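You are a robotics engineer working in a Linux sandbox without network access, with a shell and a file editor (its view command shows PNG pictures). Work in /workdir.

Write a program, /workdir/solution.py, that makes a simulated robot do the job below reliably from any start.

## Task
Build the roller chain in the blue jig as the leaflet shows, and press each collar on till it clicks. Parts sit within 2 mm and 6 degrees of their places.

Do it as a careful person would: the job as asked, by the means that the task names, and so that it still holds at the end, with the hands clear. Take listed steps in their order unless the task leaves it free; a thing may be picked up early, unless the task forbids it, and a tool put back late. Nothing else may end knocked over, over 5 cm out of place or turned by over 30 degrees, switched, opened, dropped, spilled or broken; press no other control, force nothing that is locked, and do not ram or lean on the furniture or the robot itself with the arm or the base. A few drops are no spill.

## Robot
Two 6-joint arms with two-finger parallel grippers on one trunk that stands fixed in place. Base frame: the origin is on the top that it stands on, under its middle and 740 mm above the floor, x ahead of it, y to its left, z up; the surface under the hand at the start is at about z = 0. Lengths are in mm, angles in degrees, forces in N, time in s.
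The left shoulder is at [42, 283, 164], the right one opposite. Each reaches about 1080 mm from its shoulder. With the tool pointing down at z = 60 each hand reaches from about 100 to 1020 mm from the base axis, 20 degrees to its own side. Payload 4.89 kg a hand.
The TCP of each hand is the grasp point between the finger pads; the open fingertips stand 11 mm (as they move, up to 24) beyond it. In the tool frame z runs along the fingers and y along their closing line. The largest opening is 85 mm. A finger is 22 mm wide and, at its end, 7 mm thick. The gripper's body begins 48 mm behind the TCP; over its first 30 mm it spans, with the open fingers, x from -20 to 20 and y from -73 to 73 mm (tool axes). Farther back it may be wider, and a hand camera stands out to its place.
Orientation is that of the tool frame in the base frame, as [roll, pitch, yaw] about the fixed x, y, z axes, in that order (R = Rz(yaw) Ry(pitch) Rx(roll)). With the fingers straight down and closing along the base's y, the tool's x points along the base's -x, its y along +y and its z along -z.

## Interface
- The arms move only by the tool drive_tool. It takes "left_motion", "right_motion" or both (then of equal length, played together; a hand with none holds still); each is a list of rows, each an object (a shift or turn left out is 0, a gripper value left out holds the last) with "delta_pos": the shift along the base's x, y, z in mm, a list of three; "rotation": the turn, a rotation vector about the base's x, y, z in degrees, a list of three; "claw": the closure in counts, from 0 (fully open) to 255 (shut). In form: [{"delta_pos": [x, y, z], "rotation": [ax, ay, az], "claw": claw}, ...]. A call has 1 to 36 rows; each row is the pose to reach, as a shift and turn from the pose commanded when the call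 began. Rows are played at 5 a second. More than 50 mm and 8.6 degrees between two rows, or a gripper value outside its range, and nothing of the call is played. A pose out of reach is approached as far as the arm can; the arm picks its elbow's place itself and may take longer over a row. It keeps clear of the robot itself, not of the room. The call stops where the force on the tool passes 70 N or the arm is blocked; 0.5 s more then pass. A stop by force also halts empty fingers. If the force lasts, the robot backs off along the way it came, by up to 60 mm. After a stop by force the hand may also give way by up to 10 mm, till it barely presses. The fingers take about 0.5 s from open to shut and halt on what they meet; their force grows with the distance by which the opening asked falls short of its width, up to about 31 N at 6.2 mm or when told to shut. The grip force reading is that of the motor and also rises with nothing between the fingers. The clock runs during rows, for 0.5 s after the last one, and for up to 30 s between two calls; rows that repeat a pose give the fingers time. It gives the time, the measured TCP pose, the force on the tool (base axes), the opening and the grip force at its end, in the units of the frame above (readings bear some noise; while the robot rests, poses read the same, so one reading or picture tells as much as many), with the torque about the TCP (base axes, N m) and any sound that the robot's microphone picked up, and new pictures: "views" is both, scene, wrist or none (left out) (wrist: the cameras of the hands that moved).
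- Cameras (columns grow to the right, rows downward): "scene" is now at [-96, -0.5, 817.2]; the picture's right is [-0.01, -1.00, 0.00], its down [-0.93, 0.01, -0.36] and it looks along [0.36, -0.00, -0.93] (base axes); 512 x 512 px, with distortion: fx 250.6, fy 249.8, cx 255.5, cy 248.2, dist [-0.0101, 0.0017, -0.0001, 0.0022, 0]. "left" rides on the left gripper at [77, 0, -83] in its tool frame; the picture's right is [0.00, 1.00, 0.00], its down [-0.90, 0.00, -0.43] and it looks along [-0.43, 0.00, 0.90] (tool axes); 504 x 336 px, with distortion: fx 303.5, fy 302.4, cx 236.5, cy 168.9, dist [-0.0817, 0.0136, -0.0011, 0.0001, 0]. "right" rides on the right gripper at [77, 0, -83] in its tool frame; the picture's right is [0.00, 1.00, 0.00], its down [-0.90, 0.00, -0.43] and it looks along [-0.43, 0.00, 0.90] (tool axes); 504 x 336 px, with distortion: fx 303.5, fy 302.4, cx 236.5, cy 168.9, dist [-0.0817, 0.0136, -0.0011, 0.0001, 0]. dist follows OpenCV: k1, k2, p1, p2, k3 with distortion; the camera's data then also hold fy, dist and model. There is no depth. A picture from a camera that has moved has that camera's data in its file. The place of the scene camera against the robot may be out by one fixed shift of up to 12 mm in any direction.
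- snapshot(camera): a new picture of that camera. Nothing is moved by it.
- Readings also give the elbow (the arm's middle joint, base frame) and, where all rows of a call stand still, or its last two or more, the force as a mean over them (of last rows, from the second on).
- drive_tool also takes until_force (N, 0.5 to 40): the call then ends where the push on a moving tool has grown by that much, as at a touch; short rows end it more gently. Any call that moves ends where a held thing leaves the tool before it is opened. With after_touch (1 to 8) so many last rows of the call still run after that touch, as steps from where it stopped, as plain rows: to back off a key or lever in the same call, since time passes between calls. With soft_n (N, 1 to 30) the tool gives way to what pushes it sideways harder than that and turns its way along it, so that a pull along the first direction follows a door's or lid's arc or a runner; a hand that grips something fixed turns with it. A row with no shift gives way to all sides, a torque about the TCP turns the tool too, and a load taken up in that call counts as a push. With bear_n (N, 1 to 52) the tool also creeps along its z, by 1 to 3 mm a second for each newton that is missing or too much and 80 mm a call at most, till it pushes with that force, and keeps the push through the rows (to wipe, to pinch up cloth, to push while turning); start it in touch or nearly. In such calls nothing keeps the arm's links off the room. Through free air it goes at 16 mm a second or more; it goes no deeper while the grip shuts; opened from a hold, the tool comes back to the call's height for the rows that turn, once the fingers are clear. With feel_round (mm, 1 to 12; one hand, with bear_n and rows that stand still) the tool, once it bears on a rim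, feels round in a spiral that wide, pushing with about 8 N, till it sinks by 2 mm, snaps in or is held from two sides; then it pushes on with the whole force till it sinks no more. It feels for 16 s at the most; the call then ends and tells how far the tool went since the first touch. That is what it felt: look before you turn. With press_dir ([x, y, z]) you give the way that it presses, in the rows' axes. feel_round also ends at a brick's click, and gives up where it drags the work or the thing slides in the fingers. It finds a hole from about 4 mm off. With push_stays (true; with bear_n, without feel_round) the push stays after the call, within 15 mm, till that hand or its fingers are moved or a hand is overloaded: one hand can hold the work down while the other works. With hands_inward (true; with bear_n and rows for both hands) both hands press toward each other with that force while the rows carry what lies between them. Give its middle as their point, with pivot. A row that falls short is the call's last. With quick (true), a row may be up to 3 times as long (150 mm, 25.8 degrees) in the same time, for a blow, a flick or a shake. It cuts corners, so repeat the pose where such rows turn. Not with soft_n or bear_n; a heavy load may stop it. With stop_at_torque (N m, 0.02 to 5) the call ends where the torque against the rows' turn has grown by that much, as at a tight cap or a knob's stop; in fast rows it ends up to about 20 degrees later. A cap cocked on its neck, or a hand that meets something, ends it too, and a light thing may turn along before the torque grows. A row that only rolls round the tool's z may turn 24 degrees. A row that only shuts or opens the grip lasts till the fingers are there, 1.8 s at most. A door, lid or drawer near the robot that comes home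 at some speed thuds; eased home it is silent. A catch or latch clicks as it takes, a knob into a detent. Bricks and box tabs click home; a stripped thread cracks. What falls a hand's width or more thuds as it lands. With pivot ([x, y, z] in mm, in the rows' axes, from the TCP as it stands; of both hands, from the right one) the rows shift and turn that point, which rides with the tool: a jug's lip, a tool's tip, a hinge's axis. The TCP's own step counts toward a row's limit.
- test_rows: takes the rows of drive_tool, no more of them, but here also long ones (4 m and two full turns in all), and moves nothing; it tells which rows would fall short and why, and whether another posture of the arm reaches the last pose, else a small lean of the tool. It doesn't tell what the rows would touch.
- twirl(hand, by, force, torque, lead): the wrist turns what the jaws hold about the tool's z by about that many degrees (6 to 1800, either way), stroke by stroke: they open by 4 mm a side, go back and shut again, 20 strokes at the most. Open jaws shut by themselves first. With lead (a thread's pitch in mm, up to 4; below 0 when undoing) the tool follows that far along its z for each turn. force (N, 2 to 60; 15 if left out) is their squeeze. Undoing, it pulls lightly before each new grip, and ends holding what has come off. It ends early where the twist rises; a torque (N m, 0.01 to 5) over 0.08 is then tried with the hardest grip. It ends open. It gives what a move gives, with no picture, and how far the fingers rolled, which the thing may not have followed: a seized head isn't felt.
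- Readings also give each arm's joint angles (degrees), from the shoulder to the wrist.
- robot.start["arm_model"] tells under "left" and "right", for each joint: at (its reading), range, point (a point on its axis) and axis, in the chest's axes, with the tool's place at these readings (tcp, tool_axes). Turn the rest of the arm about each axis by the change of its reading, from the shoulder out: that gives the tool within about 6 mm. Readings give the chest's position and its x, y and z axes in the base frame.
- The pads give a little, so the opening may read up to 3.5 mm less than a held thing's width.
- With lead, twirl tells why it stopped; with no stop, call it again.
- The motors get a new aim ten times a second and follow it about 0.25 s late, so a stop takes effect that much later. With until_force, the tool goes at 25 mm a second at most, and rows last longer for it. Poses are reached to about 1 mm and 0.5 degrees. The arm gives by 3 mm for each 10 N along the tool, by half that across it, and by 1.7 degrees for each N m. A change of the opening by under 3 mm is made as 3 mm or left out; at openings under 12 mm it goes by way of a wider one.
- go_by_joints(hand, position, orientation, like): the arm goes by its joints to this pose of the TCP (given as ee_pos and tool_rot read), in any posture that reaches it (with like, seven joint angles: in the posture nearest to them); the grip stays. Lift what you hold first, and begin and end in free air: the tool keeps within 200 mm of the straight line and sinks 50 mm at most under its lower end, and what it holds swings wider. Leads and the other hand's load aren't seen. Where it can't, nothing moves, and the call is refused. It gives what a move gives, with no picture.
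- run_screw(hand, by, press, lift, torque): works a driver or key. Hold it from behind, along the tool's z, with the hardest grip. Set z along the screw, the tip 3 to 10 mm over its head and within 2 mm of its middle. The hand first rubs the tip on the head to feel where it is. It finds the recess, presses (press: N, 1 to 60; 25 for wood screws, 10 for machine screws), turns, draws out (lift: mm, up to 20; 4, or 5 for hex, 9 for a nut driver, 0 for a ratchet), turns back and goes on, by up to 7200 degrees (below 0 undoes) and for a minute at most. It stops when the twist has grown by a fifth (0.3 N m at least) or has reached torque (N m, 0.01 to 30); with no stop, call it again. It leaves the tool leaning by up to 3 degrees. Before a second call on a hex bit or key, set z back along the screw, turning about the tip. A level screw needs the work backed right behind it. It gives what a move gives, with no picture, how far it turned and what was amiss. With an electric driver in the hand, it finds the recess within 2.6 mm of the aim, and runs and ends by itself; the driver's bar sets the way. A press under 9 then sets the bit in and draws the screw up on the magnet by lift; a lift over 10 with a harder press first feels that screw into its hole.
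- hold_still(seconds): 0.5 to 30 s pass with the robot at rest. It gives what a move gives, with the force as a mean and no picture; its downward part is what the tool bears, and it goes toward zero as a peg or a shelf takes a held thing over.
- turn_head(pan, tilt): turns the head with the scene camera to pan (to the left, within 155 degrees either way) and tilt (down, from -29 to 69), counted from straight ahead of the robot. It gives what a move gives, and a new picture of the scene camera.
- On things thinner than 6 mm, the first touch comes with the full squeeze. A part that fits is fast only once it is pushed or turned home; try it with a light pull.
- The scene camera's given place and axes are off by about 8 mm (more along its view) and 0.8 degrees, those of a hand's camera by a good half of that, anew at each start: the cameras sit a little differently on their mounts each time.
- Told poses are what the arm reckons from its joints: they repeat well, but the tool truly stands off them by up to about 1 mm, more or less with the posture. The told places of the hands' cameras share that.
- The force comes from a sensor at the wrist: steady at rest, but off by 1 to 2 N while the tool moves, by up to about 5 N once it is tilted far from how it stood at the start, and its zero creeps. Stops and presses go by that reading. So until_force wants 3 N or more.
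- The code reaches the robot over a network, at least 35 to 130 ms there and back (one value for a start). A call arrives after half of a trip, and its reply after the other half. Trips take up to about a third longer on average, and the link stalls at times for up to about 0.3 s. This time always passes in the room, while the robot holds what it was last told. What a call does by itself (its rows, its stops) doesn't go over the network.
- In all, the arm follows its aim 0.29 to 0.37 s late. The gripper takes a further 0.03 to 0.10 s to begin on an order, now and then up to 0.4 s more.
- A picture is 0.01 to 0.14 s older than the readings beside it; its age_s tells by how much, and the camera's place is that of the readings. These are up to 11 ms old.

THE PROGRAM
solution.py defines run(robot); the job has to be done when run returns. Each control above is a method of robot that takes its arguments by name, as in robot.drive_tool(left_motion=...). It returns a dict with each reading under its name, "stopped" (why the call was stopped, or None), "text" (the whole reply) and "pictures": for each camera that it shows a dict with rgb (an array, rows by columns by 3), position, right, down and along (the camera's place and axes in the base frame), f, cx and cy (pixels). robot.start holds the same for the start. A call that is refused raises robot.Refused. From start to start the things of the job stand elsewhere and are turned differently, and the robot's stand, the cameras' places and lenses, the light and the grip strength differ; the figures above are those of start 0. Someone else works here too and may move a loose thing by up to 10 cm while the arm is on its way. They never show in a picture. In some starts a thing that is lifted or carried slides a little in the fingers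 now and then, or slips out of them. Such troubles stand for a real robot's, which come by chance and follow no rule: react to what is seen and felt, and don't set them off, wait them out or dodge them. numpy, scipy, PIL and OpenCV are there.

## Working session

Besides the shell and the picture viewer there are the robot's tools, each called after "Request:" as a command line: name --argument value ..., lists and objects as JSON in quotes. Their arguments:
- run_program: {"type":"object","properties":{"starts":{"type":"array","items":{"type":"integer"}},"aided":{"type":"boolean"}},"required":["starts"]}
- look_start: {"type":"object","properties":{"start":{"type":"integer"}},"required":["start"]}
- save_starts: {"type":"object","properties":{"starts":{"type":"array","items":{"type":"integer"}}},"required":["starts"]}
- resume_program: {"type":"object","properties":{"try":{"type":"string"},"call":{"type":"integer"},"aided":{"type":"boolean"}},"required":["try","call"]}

Start 0 reads:
time: 0.0
left_ee_pos: [514.0, 225.1, 338.0]
left_tool_rot: [180.0, 0.0, -180.0]
left_wrist_force: [0.0, 0.0, 0.0]
left_wrist_torque: [0.0, 0.0, 0.0]
left_width: 85.1
left_grip_force: 0.0
left_joint angles: [7.5, -2.2, 0.0, 93.5, 91.3, 90.0, 7.5]
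left_elbow: [42.7, 415.1, 589.0]
right_ee_pos: [516.8, -218.2, 352.0]
right_tool_rot: [-180.0, 0.0, -180.0]
right_wrist_force: [0.0, 0.0, 0.0]
right_wrist_torque: [0.0, 0.0, 0.0]
right_width: 85.1
right_grip_force: 0.1
right_joint angles: [8.3, -1.5, 0.0, 90.7, 89.3, 90.0, 8.3]
right_elbow: [48.0, -414.9, 588.9]
chest position: [0.0, -0.2, 164.0]
chest axes: [[1.0, 0.0, 0.0], [0.0, 1.0, 0.0], [0.0, 0.0, 1.0]]
head pan, tilt: [-0.5, 68.8]
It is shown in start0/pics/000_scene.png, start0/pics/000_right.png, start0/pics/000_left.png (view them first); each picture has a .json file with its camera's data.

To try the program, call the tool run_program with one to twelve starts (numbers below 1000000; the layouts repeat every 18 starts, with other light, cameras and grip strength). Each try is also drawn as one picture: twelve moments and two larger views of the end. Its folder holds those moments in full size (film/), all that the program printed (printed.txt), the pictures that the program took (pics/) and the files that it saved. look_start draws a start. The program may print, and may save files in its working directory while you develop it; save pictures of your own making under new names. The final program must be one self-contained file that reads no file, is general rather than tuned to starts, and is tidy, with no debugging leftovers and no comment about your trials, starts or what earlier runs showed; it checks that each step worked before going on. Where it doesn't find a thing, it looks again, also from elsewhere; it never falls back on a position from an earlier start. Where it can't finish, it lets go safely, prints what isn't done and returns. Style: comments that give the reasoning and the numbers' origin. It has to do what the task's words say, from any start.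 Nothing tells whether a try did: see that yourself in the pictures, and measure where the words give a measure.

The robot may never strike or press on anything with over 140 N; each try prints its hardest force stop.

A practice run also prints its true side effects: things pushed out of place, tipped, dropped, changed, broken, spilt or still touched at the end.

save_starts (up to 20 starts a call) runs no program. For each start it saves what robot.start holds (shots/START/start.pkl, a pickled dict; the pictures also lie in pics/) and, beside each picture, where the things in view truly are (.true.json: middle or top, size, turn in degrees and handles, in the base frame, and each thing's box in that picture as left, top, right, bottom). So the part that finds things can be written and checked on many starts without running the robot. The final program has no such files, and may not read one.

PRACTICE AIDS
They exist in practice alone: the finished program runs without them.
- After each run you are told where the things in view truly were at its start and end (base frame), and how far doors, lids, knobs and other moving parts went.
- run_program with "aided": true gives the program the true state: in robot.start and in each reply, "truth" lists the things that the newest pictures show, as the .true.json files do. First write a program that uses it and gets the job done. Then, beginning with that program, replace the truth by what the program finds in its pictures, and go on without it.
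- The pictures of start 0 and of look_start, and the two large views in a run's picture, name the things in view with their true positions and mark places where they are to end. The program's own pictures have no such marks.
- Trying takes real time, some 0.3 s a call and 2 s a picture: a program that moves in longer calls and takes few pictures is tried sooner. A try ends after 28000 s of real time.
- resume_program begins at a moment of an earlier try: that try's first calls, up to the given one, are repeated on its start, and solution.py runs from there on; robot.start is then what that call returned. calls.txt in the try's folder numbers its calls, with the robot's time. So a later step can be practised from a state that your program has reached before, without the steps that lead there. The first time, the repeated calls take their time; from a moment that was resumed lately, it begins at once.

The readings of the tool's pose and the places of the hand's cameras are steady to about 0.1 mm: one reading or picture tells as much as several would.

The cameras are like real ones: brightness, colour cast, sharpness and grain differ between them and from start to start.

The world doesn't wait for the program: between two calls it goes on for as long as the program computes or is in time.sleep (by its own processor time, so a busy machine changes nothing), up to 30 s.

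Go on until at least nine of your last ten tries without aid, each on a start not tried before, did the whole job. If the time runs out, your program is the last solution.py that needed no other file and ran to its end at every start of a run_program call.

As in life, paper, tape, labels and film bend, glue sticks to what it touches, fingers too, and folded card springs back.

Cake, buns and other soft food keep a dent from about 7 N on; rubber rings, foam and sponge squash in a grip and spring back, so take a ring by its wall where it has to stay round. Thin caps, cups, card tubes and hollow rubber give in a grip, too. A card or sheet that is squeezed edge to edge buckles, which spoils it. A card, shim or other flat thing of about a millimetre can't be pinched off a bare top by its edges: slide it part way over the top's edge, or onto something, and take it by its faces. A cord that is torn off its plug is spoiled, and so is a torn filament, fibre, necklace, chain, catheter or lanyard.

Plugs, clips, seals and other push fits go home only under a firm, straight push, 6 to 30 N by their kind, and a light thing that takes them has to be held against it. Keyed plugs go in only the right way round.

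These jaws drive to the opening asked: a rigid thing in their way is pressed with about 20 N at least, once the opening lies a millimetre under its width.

```bash
cd /workdir; ls -laR . | head -50; cat start0/pics/*.json; python3 -V; nproc; free -g
```

```text
.:
total 16
drwxr-xr-x  4 agent agent 4096 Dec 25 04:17 .
drwxr-xr-x 22 root  root  4096 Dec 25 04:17 ..
drwxr-xr-x  2 agent agent 4096 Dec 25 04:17 pics
drwxr-xr-x  3 agent agent 4096 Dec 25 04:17 start0

./pics:
total 8
drwxr-xr-x 2 agent agent 4096 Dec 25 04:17 .
drwxr-xr-x 4 agent agent 4096 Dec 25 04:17 ..

./start0:
total 12
drwxr-xr-x 3 agent agent 4096 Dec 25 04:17 .
drwxr-xr-x 4 agent agent 4096 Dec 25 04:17 ..
drwxr-xr-x 2 agent agent 4096 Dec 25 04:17 pics

./start0/pics:
total 784
drwxr-xr-x 2 agent agent   4096 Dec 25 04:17 .
drwxr-xr-x 3 agent agent   4096 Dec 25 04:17 ..
-rw-r--r-- 1 agent agent    273 Jan  1  1970 000_left.json
-rw-r--r-- 1 agent agent 255584 Jan  1  1970 000_left.png
-rw-r--r-- 1 agent agent    272 Jan  1  1970 000_right.json
-rw-r--r-- 1 agent agent 202297 Jan  1  1970 000_right.png
-rw-r--r-- 1 agent agent    268 Jan  1  1970 000_scene.json
-rw-r--r-- 1 agent agent 317731 Jan  1  1970 000_scene.png
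{"position": [437.0, 225.3, 421.1], "right": [-0.0003, 1.0, -0.0003], "down": [0.9025, 0.0005, 0.4307], "along": [0.4307, -0.0001, -0.9025], "f": 303.5, "cx": 236.5, "cy": 168.9, "fy": 302.4, "dist": [-0.0817, 0.0136, -0.0011, 0.0001, 0], "model": "radial", "age_s": 0.049}{"position": [439.4, -217.8, 435.3], "right": [-0.0003, 1.0, -0.0008], "down": [0.9024, 0.0007, 0.431], "along": [0.431, -0.0005, -0.9024], "f": 303.5, "cx": 236.5, "cy": 168.9, "fy": 302.4, "dist": [-0.0817, 0.0136, -0.0011, 0.0001, 0], "model": "radial", "age_s": 0.044}{"position": [-96.0, -0.5, 817.2], "right": [-0.0082, -1.0, 0.0], "down": [-0.932, 0.0076, -0.3624], "along": [0.3623, -0.003, -0.932], "f": 250.6, "cx": 255.5, "cy": 248.2, "fy": 249.8, "dist": [-0.0101, 0.0017, -0.0001, 0.0022, 0], "model": "radial", "age_s": 0.028}Python 3.13.15
2
               total        used        free      shared  buff/cache   available
Mem:               3           0           3           0           0           3
Swap:              0           0           0
```

View /workdir/start0/pics/000_scene.png

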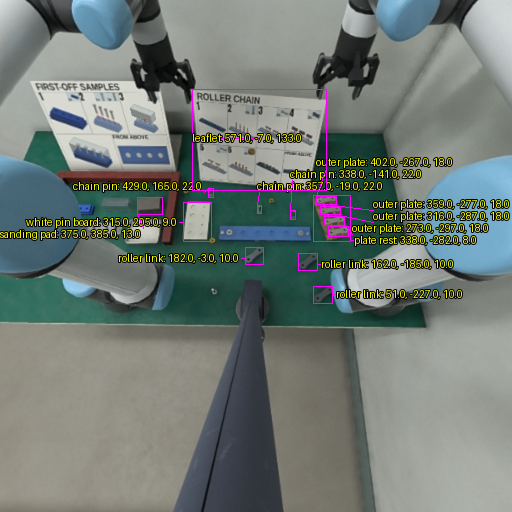

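View /workdir/start0/pics/000_right.png

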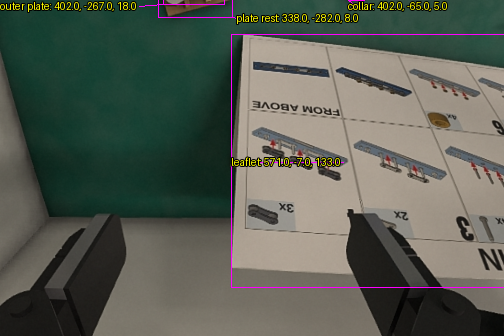

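View /workdir/start0/pics/000_left.png

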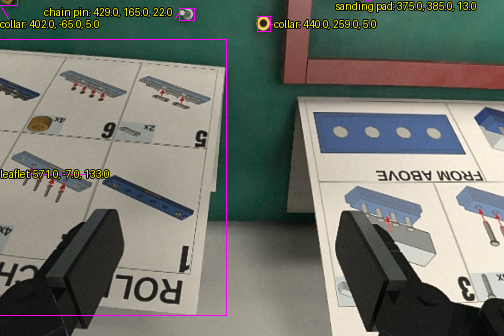

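Request:
save_starts --starts '[0,1,2,3,4,5,6,7,8,9,10,11,12,13,14,15,16,17]'

```text
shots/0: start.pkl, pics/000_scene.true.json, pics/000_right.true.json, pics/000_left.true.json
shots/1: start.pkl, pics/000_scene.true.json, pics/000_right.true.json, pics/000_left.true.json
shots/2: start.pkl, pics/000_scene.true.json, pics/000_right.true.json, pics/000_left.true.json
shots/3: start.pkl, pics/000_scene.true.json, pics/000_right.true.json, pics/000_left.true.json
shots/4: start.pkl, pics/000_scene.true.json, pics/000_right.true.json, pics/000_left.true.json
shots/5: start.pkl, pics/000_scene.true.json, pics/000_right.true.json, pics/000_left.true.json
shots/6: start.pkl, pics/000_scene.true.json, pics/000_right.true.json, pics/000_left.true.json
shots/7: start.pkl, pics/000_scene.true.json, pics/000_right.true.json, pics/000_left.true.json
shots/8: start.pkl, pics/000_scene.true.json, pics/000_right.true.json, pics/000_left.true.json
shots/9: start.pkl, pics/000_scene.true.json, pics/000_right.true.json, pics/000_left.true.json
shots/10: start.pkl, pics/000_scene.true.json, pics/000_right.true.json, pics/000_left.true.json
shots/11: start.pkl, pics/000_scene.true.json, pics/000_right.true.json, pics/000_left.true.json
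shots/12: start.pkl, pics/000_scene.true.json, pics/000_right.true.json, pics/000_left.true.json
shots/13: start.pkl, pics/000_scene.true.json, pics/000_right.true.json, pics/000_left.true.json
shots/14: start.pkl, pics/000_scene.true.json, pics/000_right.true.json, pics/000_left.true.json
shots/15: start.pkl, pics/000_scene.true.json, pics/000_right.true.json, pics/000_left.true.json
shots/16: start.pkl, pics/000_scene.true.json, pics/000_right.true.json, pics/000_left.true.json
shots/17: start.pkl, pics/000_scene.true.json, pics/000_right.true.json, pics/000_left.true.json
```

```bash
cd /workdir; cat shots/0/pics/000_scene.true.json; echo; cat shots/0/pics/000_left.true.json; echo; python3 -c "
import pickle
s=pickle.load(open('shots/0/start.pkl','rb'))
for k,v in s.items():
    if k!='pictures': print(k,':',v)
print({k:(v if k!='rgb' else v.shape) for k,v in s['pictures']['scene'].items()})
"; pip list 2>/dev/null
```

```text
{"time_s": 0.0, "things": [{"name": "outer plate", "centre": [273.0, -297.0, 18.0], "size": [74.0, 24.0, 4.0], "yaw": -77.0, "tilt": 0, "foot_top_z": [16.0, 20.0], "box": [328, 226, 348, 236]}, {"name": "chain pin", "centre": [357.0, -19.0, 22.0], "size": [14.0, 14.0, 44.0], "yaw": -155.0, "tilt": 0, "foot_top_z": [0.0, 44.0], "box": [257, 205, 261, 213]}, {"name": "outer plate", "centre": [316.0, -287.0, 18.0], "size": [74.0, 24.0, 4.0], "yaw": -77.0, "tilt": 0, "foot_top_z": [16.0, 20.0], "box": [324, 216, 344, 225]}, {"name": "chain pin", "centre": [429.0, 165.0, 22.0], "size": [14.0, 14.0, 44.0], "yaw": 30.0, "tilt": 0, "foot_top_z": [0.0, 44.0], "box": [208, 188, 213, 197]}, {"name": "outer plate", "centre": [359.0, -277.0, 18.0], "size": [74.0, 24.0, 4.0], "yaw": -77.0, "tilt": 0, "foot_top_z": [16.0, 20.0], "box": [320, 206, 340, 214]},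 {"name": "chain pin", "centre": [338.0, -141.0, 22.0], "size": [14.0, 14.0, 44.0], "yaw": 100.0, "tilt": 0, "foot_top_z": [0.0, 44.0], "box": [290, 210, 295, 219]}, {"name": "outer plate", "centre": [402.0, -267.0, 18.0], "size": [74.0, 24.0, 4.0], "yaw": -77.0, "tilt": 0, "foot_top_z": [16.0, 20.0], "box": [316, 196, 336, 204]}, {"name": "roller link", "centre": [162.0, -185.0, 10.0], "size": [74.0, 24.0, 20.0], "yaw": -51.0, "tilt": 0, "foot_top_z": [0.0, 20.0], "box": [298, 253, 317, 270]}, {"name": "roller link", "centre": [182.0, -3.0, 10.0], "size": [74.0, 24.0, 20.0], "yaw": -48.0, "tilt": 0, "foot_top_z": [0.0, 20.0], "box": [245, 247, 263, 264]}, {"name": "roller link", "centre": [51.0, -227.0, 10.0], "size": [74.0, 24.0, 20.0], "yaw": -54.0, "tilt": 0, "foot_top_z": [0.0, 20.0], "box": [313, 286, 332, 303]}, {"name": "collar", "centre": [402.0, -65.0, 5.0], "size": [17.0, 17.0, 9.0], "yaw": -98.0, "tilt": 0, "foot_top_z": [0.0, 9.0]}, {"name": "collar", "centre": [440.0, 259.0, 5.0], "size": [17.0, 17.0, 9.0], "yaw": 131.0, "tilt": 0, "foot_top_z": [0.0, 9.0]}, {"name": "leaflet", "centre": [571.0, -7.0, 133.0], "size": [420.0, 193.0, 265.0], "yaw": -95.0, "tilt": 0, "foot_top_z": [0.0, 265.0], "box": [192, 89, 326, 190]}, {"name": "white pin board", "centre": [315.0, 205.0, 9.0], "size": [84.0, 150.0, 17.0], "yaw": -90.0, "tilt": 0, "foot_top_z": [0.0, 17.0], "box": [183, 202, 211, 241]}, {"name": "sanding pad", "centre": [375.0, 385.0, 13.0], "corners": [[347.0, 421.0, 13.0], [355.0, 344.0, 13.0], [403.0, 349.0, 12.0], [395.0, 426.0, 13.0]], "top_z": 25.0, "box": [137, 197, 162, 214]}, {"name": "plate rest", "centre": [338.0, -282.0, 8.0], "size": [84.0, 176.0, 16.0], "yaw": -77.0, "tilt": 0, "foot_top_z": [0.0, 16.0], "box": [313, 195, 350, 241]}]}
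{"time_s": 0.0, "things": [{"name": "outer plate", "centre": [273.0, -297.0, 18.0], "size": [74.0, 24.0, 4.0], "yaw": -77.0, "tilt": 0, "foot_top_z": [16.0, 20.0]}, {"name": "chain pin", "centre": [357.0, -19.0, 22.0], "size": [14.0, 14.0, 44.0], "yaw": -155.0, "tilt": 0, "foot_top_z": [0.0, 44.0]}, {"name": "outer plate", "centre": [316.0, -287.0, 18.0], "size": [74.0, 24.0, 4.0], "yaw": -77.0, "tilt": 0, "foot_top_z": [16.0, 20.0]}, {"name": "chain pin", "centre": [429.0, 165.0, 22.0], "size": [14.0, 14.0, 44.0], "yaw": 30.0, "tilt": 0, "foot_top_z": [0.0, 44.0], "box": [179, 8, 194, 20]}, {"name": "outer plate", "centre": [359.0, -277.0, 18.0], "size": [74.0, 24.0, 4.0], "yaw": -77.0, "tilt": 0, "foot_top_z": [16.0, 20.0]}, {"name": "chain pin", "centre": [338.0, -141.0, 22.0], "size": [14.0, 14.0, 44.0], "yaw": 100.0, "tilt": 0, "foot_top_z": [0.0, 44.0]}, {"name": "outer plate", "centre": [402.0, -267.0, 18.0], "size": [74.0, 24.0, 4.0], "yaw": -77.0, "tilt": 0, "foot_top_z": [16.0, 20.0]}, {"name": "roller link", "centre": [162.0, -185.0, 10.0], "size": [74.0, 24.0, 20.0], "yaw": -51.0, "tilt": 0, "foot_top_z": [0.0, 20.0]}, {"name": "roller link", "centre": [182.0, -3.0, 10.0], "size": [74.0, 24.0, 20.0], "yaw": -48.0, "tilt": 0, "foot_top_z": [0.0, 20.0]}, {"name": "roller link", "centre": [51.0, -227.0, 10.0], "size": [74.0, 24.0, 20.0], "yaw": -54.0, "tilt": 0, "foot_top_z": [0.0, 20.0]}, {"name": "collar", "centre": [402.0, -65.0, 5.0], "size": [17.0, 17.0, 9.0], "yaw": -98.0, "tilt": 0, "foot_top_z": [0.0, 9.0], "box": [-1, -11, 17, 5]}, {"name": "collar", "centre": [440.0, 259.0, 5.0], "size": [17.0, 17.0, 9.0], "yaw": 131.0, "tilt": 0, "foot_top_z": [0.0, 9.0], "box": [257, 16, 270, 31]}, {"name": "leaflet", "centre": [571.0, -7.0, 133.0], "size": [420.0, 193.0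, 265.0], "yaw": -95.0, "tilt": 0, "foot_top_z": [0.0, 265.0], "box": [-35, 39, 226, 315]}, {"name": "white pin board", "centre": [315.0, 205.0, 9.0], "size": [84.0, 150.0, 17.0], "yaw": -90.0, "tilt": 0, "foot_top_z": [0.0, 17.0]}, {"name": "sanding pad", "centre": [375.0, 385.0, 13.0], "corners": [[347.0, 421.0, 13.0], [355.0, 344.0, 13.0], [403.0, 349.0, 12.0], [395.0, 426.0, 13.0]], "top_z": 25.0, "box": [336, -16, 407, -3]}, {"name": "plate rest", "centre": [338.0, -282.0, 8.0], "size": [84.0, 176.0, 16.0], "yaw": -77.0, "tilt": 0, "foot_top_z": [0.0, 16.0]}]}
stopped : None
text : time: 0.0
left_ee_pos: [514.0, 225.1, 338.0]
left_tool_rot: [180.0, 0.0, -180.0]
left_wrist_force: [0.0, 0.0, 0.0]
left_wrist_torque: [0.0, 0.0, 0.0]
left_width: 85.1
left_grip_force: 0.0
left_joint angles: [7.5, -2.2, 0.0, 93.5, 91.3, 90.0, 7.5]
left_elbow: [42.7, 415.1, 589.0]
right_ee_pos: [516.8, -218.2, 352.0]
right_tool_rot: [-180.0, 0.0, -180.0]
right_wrist_force: [0.0, 0.0, 0.0]
right_wrist_torque: [0.0, 0.0, 0.0]
right_width: 85.1
right_grip_force: 0.1
right_joint angles: [8.3, -1.5, 0.0, 90.7, 89.3, 90.0, 8.3]
right_elbow: [48.0, -414.9, 588.9]
chest position: [0.0, -0.2, 164.0]
chest axes: [[1.0, 0.0, 0.0], [0.0, 1.0, 0.0], [0.0, 0.0, 1.0]]
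head pan, tilt: [-0.5, 68.8]
time : 0.0
left_ee_pos : [514.0, 225.1, 338.0]
left_tool_rot : [180.0, 0.0, -180.0]
left_wrist_force : [0.0, 0.0, 0.0]
left_wrist_torque : [0.0, 0.0, 0.0]
left_width : 85.1
left_grip_force : 0.0
left_joint angles : [7.5, -2.2, 0.0, 93.5, 91.3, 90.0, 7.5]
left_elbow : [42.7, 415.1, 589.0]
right_ee_pos : [516.8, -218.2, 352.0]
right_tool_rot : [-180.0, 0.0, -180.0]
right_wrist_force : [0.0, 0.0, 0.0]
right_wrist_torque : [0.0, 0.0, 0.0]
right_width : 85.1
right_grip_force : 0.1
right_joint angles : [8.3, -1.5, 0.0, 90.7, 89.3, 90.0, 8.3]
right_elbow : [48.0, -414.9, 588.9]
chest position : [0.0, -0.2, 164.0]
chest axes : [[1.0, 0.0, 0.0], [0.0, 1.0, 0.0], [0.0, 0.0, 1.0]]
head pan, tilt : [-0.5, 68.8]
arm_model : {'left': {'at': [7.5, -2.23, 0.0, 93.49, 91.28, 89.99, 7.49], 'range': [[-170.0, 170.0], [-95.0, 112.0], [0.0, 0.0], [2.0, 164.0], [-66.0, 273.0], [-170.0, 170.0], [-175.0, 175.0]], 'point': [[60.0, 420.0, 0.0], [42.0, 283.2, 0.0], [42.0, 283.2, 0.0], [42.7, 415.2, 424.7], [431.3, 364.1, 416.1], [414.7, 238.2, 416.1], [513.9, 225.1, 316.1]], 'axis': [[0.0, 0.0, -1.0], [0.1305, 0.9914, 0.0], [0.0, 0.0, 0.0], [0.1305, 0.9914, 0.0], [-0.1305, -0.9914, 0.0], [0.9914, -0.1305, 0.0003], [-0.0003, 0.0002, 1.0]], 'slides': [False, False, False, False, False, False, False], 'tcp': [513.9, 225.1, 174.0], 'tool_axes': [[-1.0, 0.0001, -0.0003], [0.0001, 1.0, -0.0002], [0.0003, -0.0002, -1.0]]}, 'right': {'at': [8.27, -1.48, 0.0, 90.73, 89.27, 90.01, 8.27], 'range': [[-170.0, 170.0], [-95.0, 112.0], [0.0, 0.0], [2.0, 164.0], [-66.0, 273.0], [-170.0, 170.0], [-175.0, 175.0]], 'point': [[60.0, -420.0, 0.0], [40.2, -283.4, 0.0], [40.2, -283.4, 0.0], [48.2, -414.6, 424.9], [436.1, -358.3, 430.0], [417.8, -232.6, 430.0], [516.8, -218.2, 330.1]], 'axis':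 [[0.0, 0.0, 1.0], [-0.1438, 0.9896, 0.0], [0.0, 0.0, 0.0], [-0.1438, 0.9896, 0.0], [0.1438, -0.9896, 0.0], [-0.9896, -0.1438, -0.0003], [0.0003, -0.0001, -1.0]], 'slides': [False, False, False, False, False, False, False], 'tcp': [516.8, -218.2, 188.0], 'tool_axes': [[-1.0, 0.0, -0.0003], [0.0, 1.0, -0.0001], [0.0003, -0.0001, -1.0]]}}
{'position': array([-9.600e+01, -5.000e-01,  8.172e+02]), 'right': array([-0.0082, -1.    ,  0.    ]), 'down': array([-0.932 ,  0.0076, -0.3624]), 'along': array([ 0.3623, -0.003 , -0.932 ]), 'f': 250.6, 'cx': 255.5, 'cy': 248.2, 'fy': 249.8, 'dist': array([-0.0101,  0.0017, -0.0001,  0.0022,  0.    ]), 'model': 'radial', 'age_s': 0.028, 'rgb': (512, 512, 3)}
```

```bash
cd /workdir; mkdir -p v; python3 -c "
from PIL import Image
ims=[]
for s in range(18):
    im=Image.open(f'shots/{s}/pics/000_scene.png').crop((0,60,512,340))
    ims.append(im)
for k in range(3):
    W=Image.new('RGB',(1536,420*3))
    for i in range(6):
        W.paste(ims[k*6+i].resize((768,420),Image.LANCZOS),((i%2)*768,(i//2)*420))
    W.save(f'v/all{k}.png')
"
```

```text
(no output)
```

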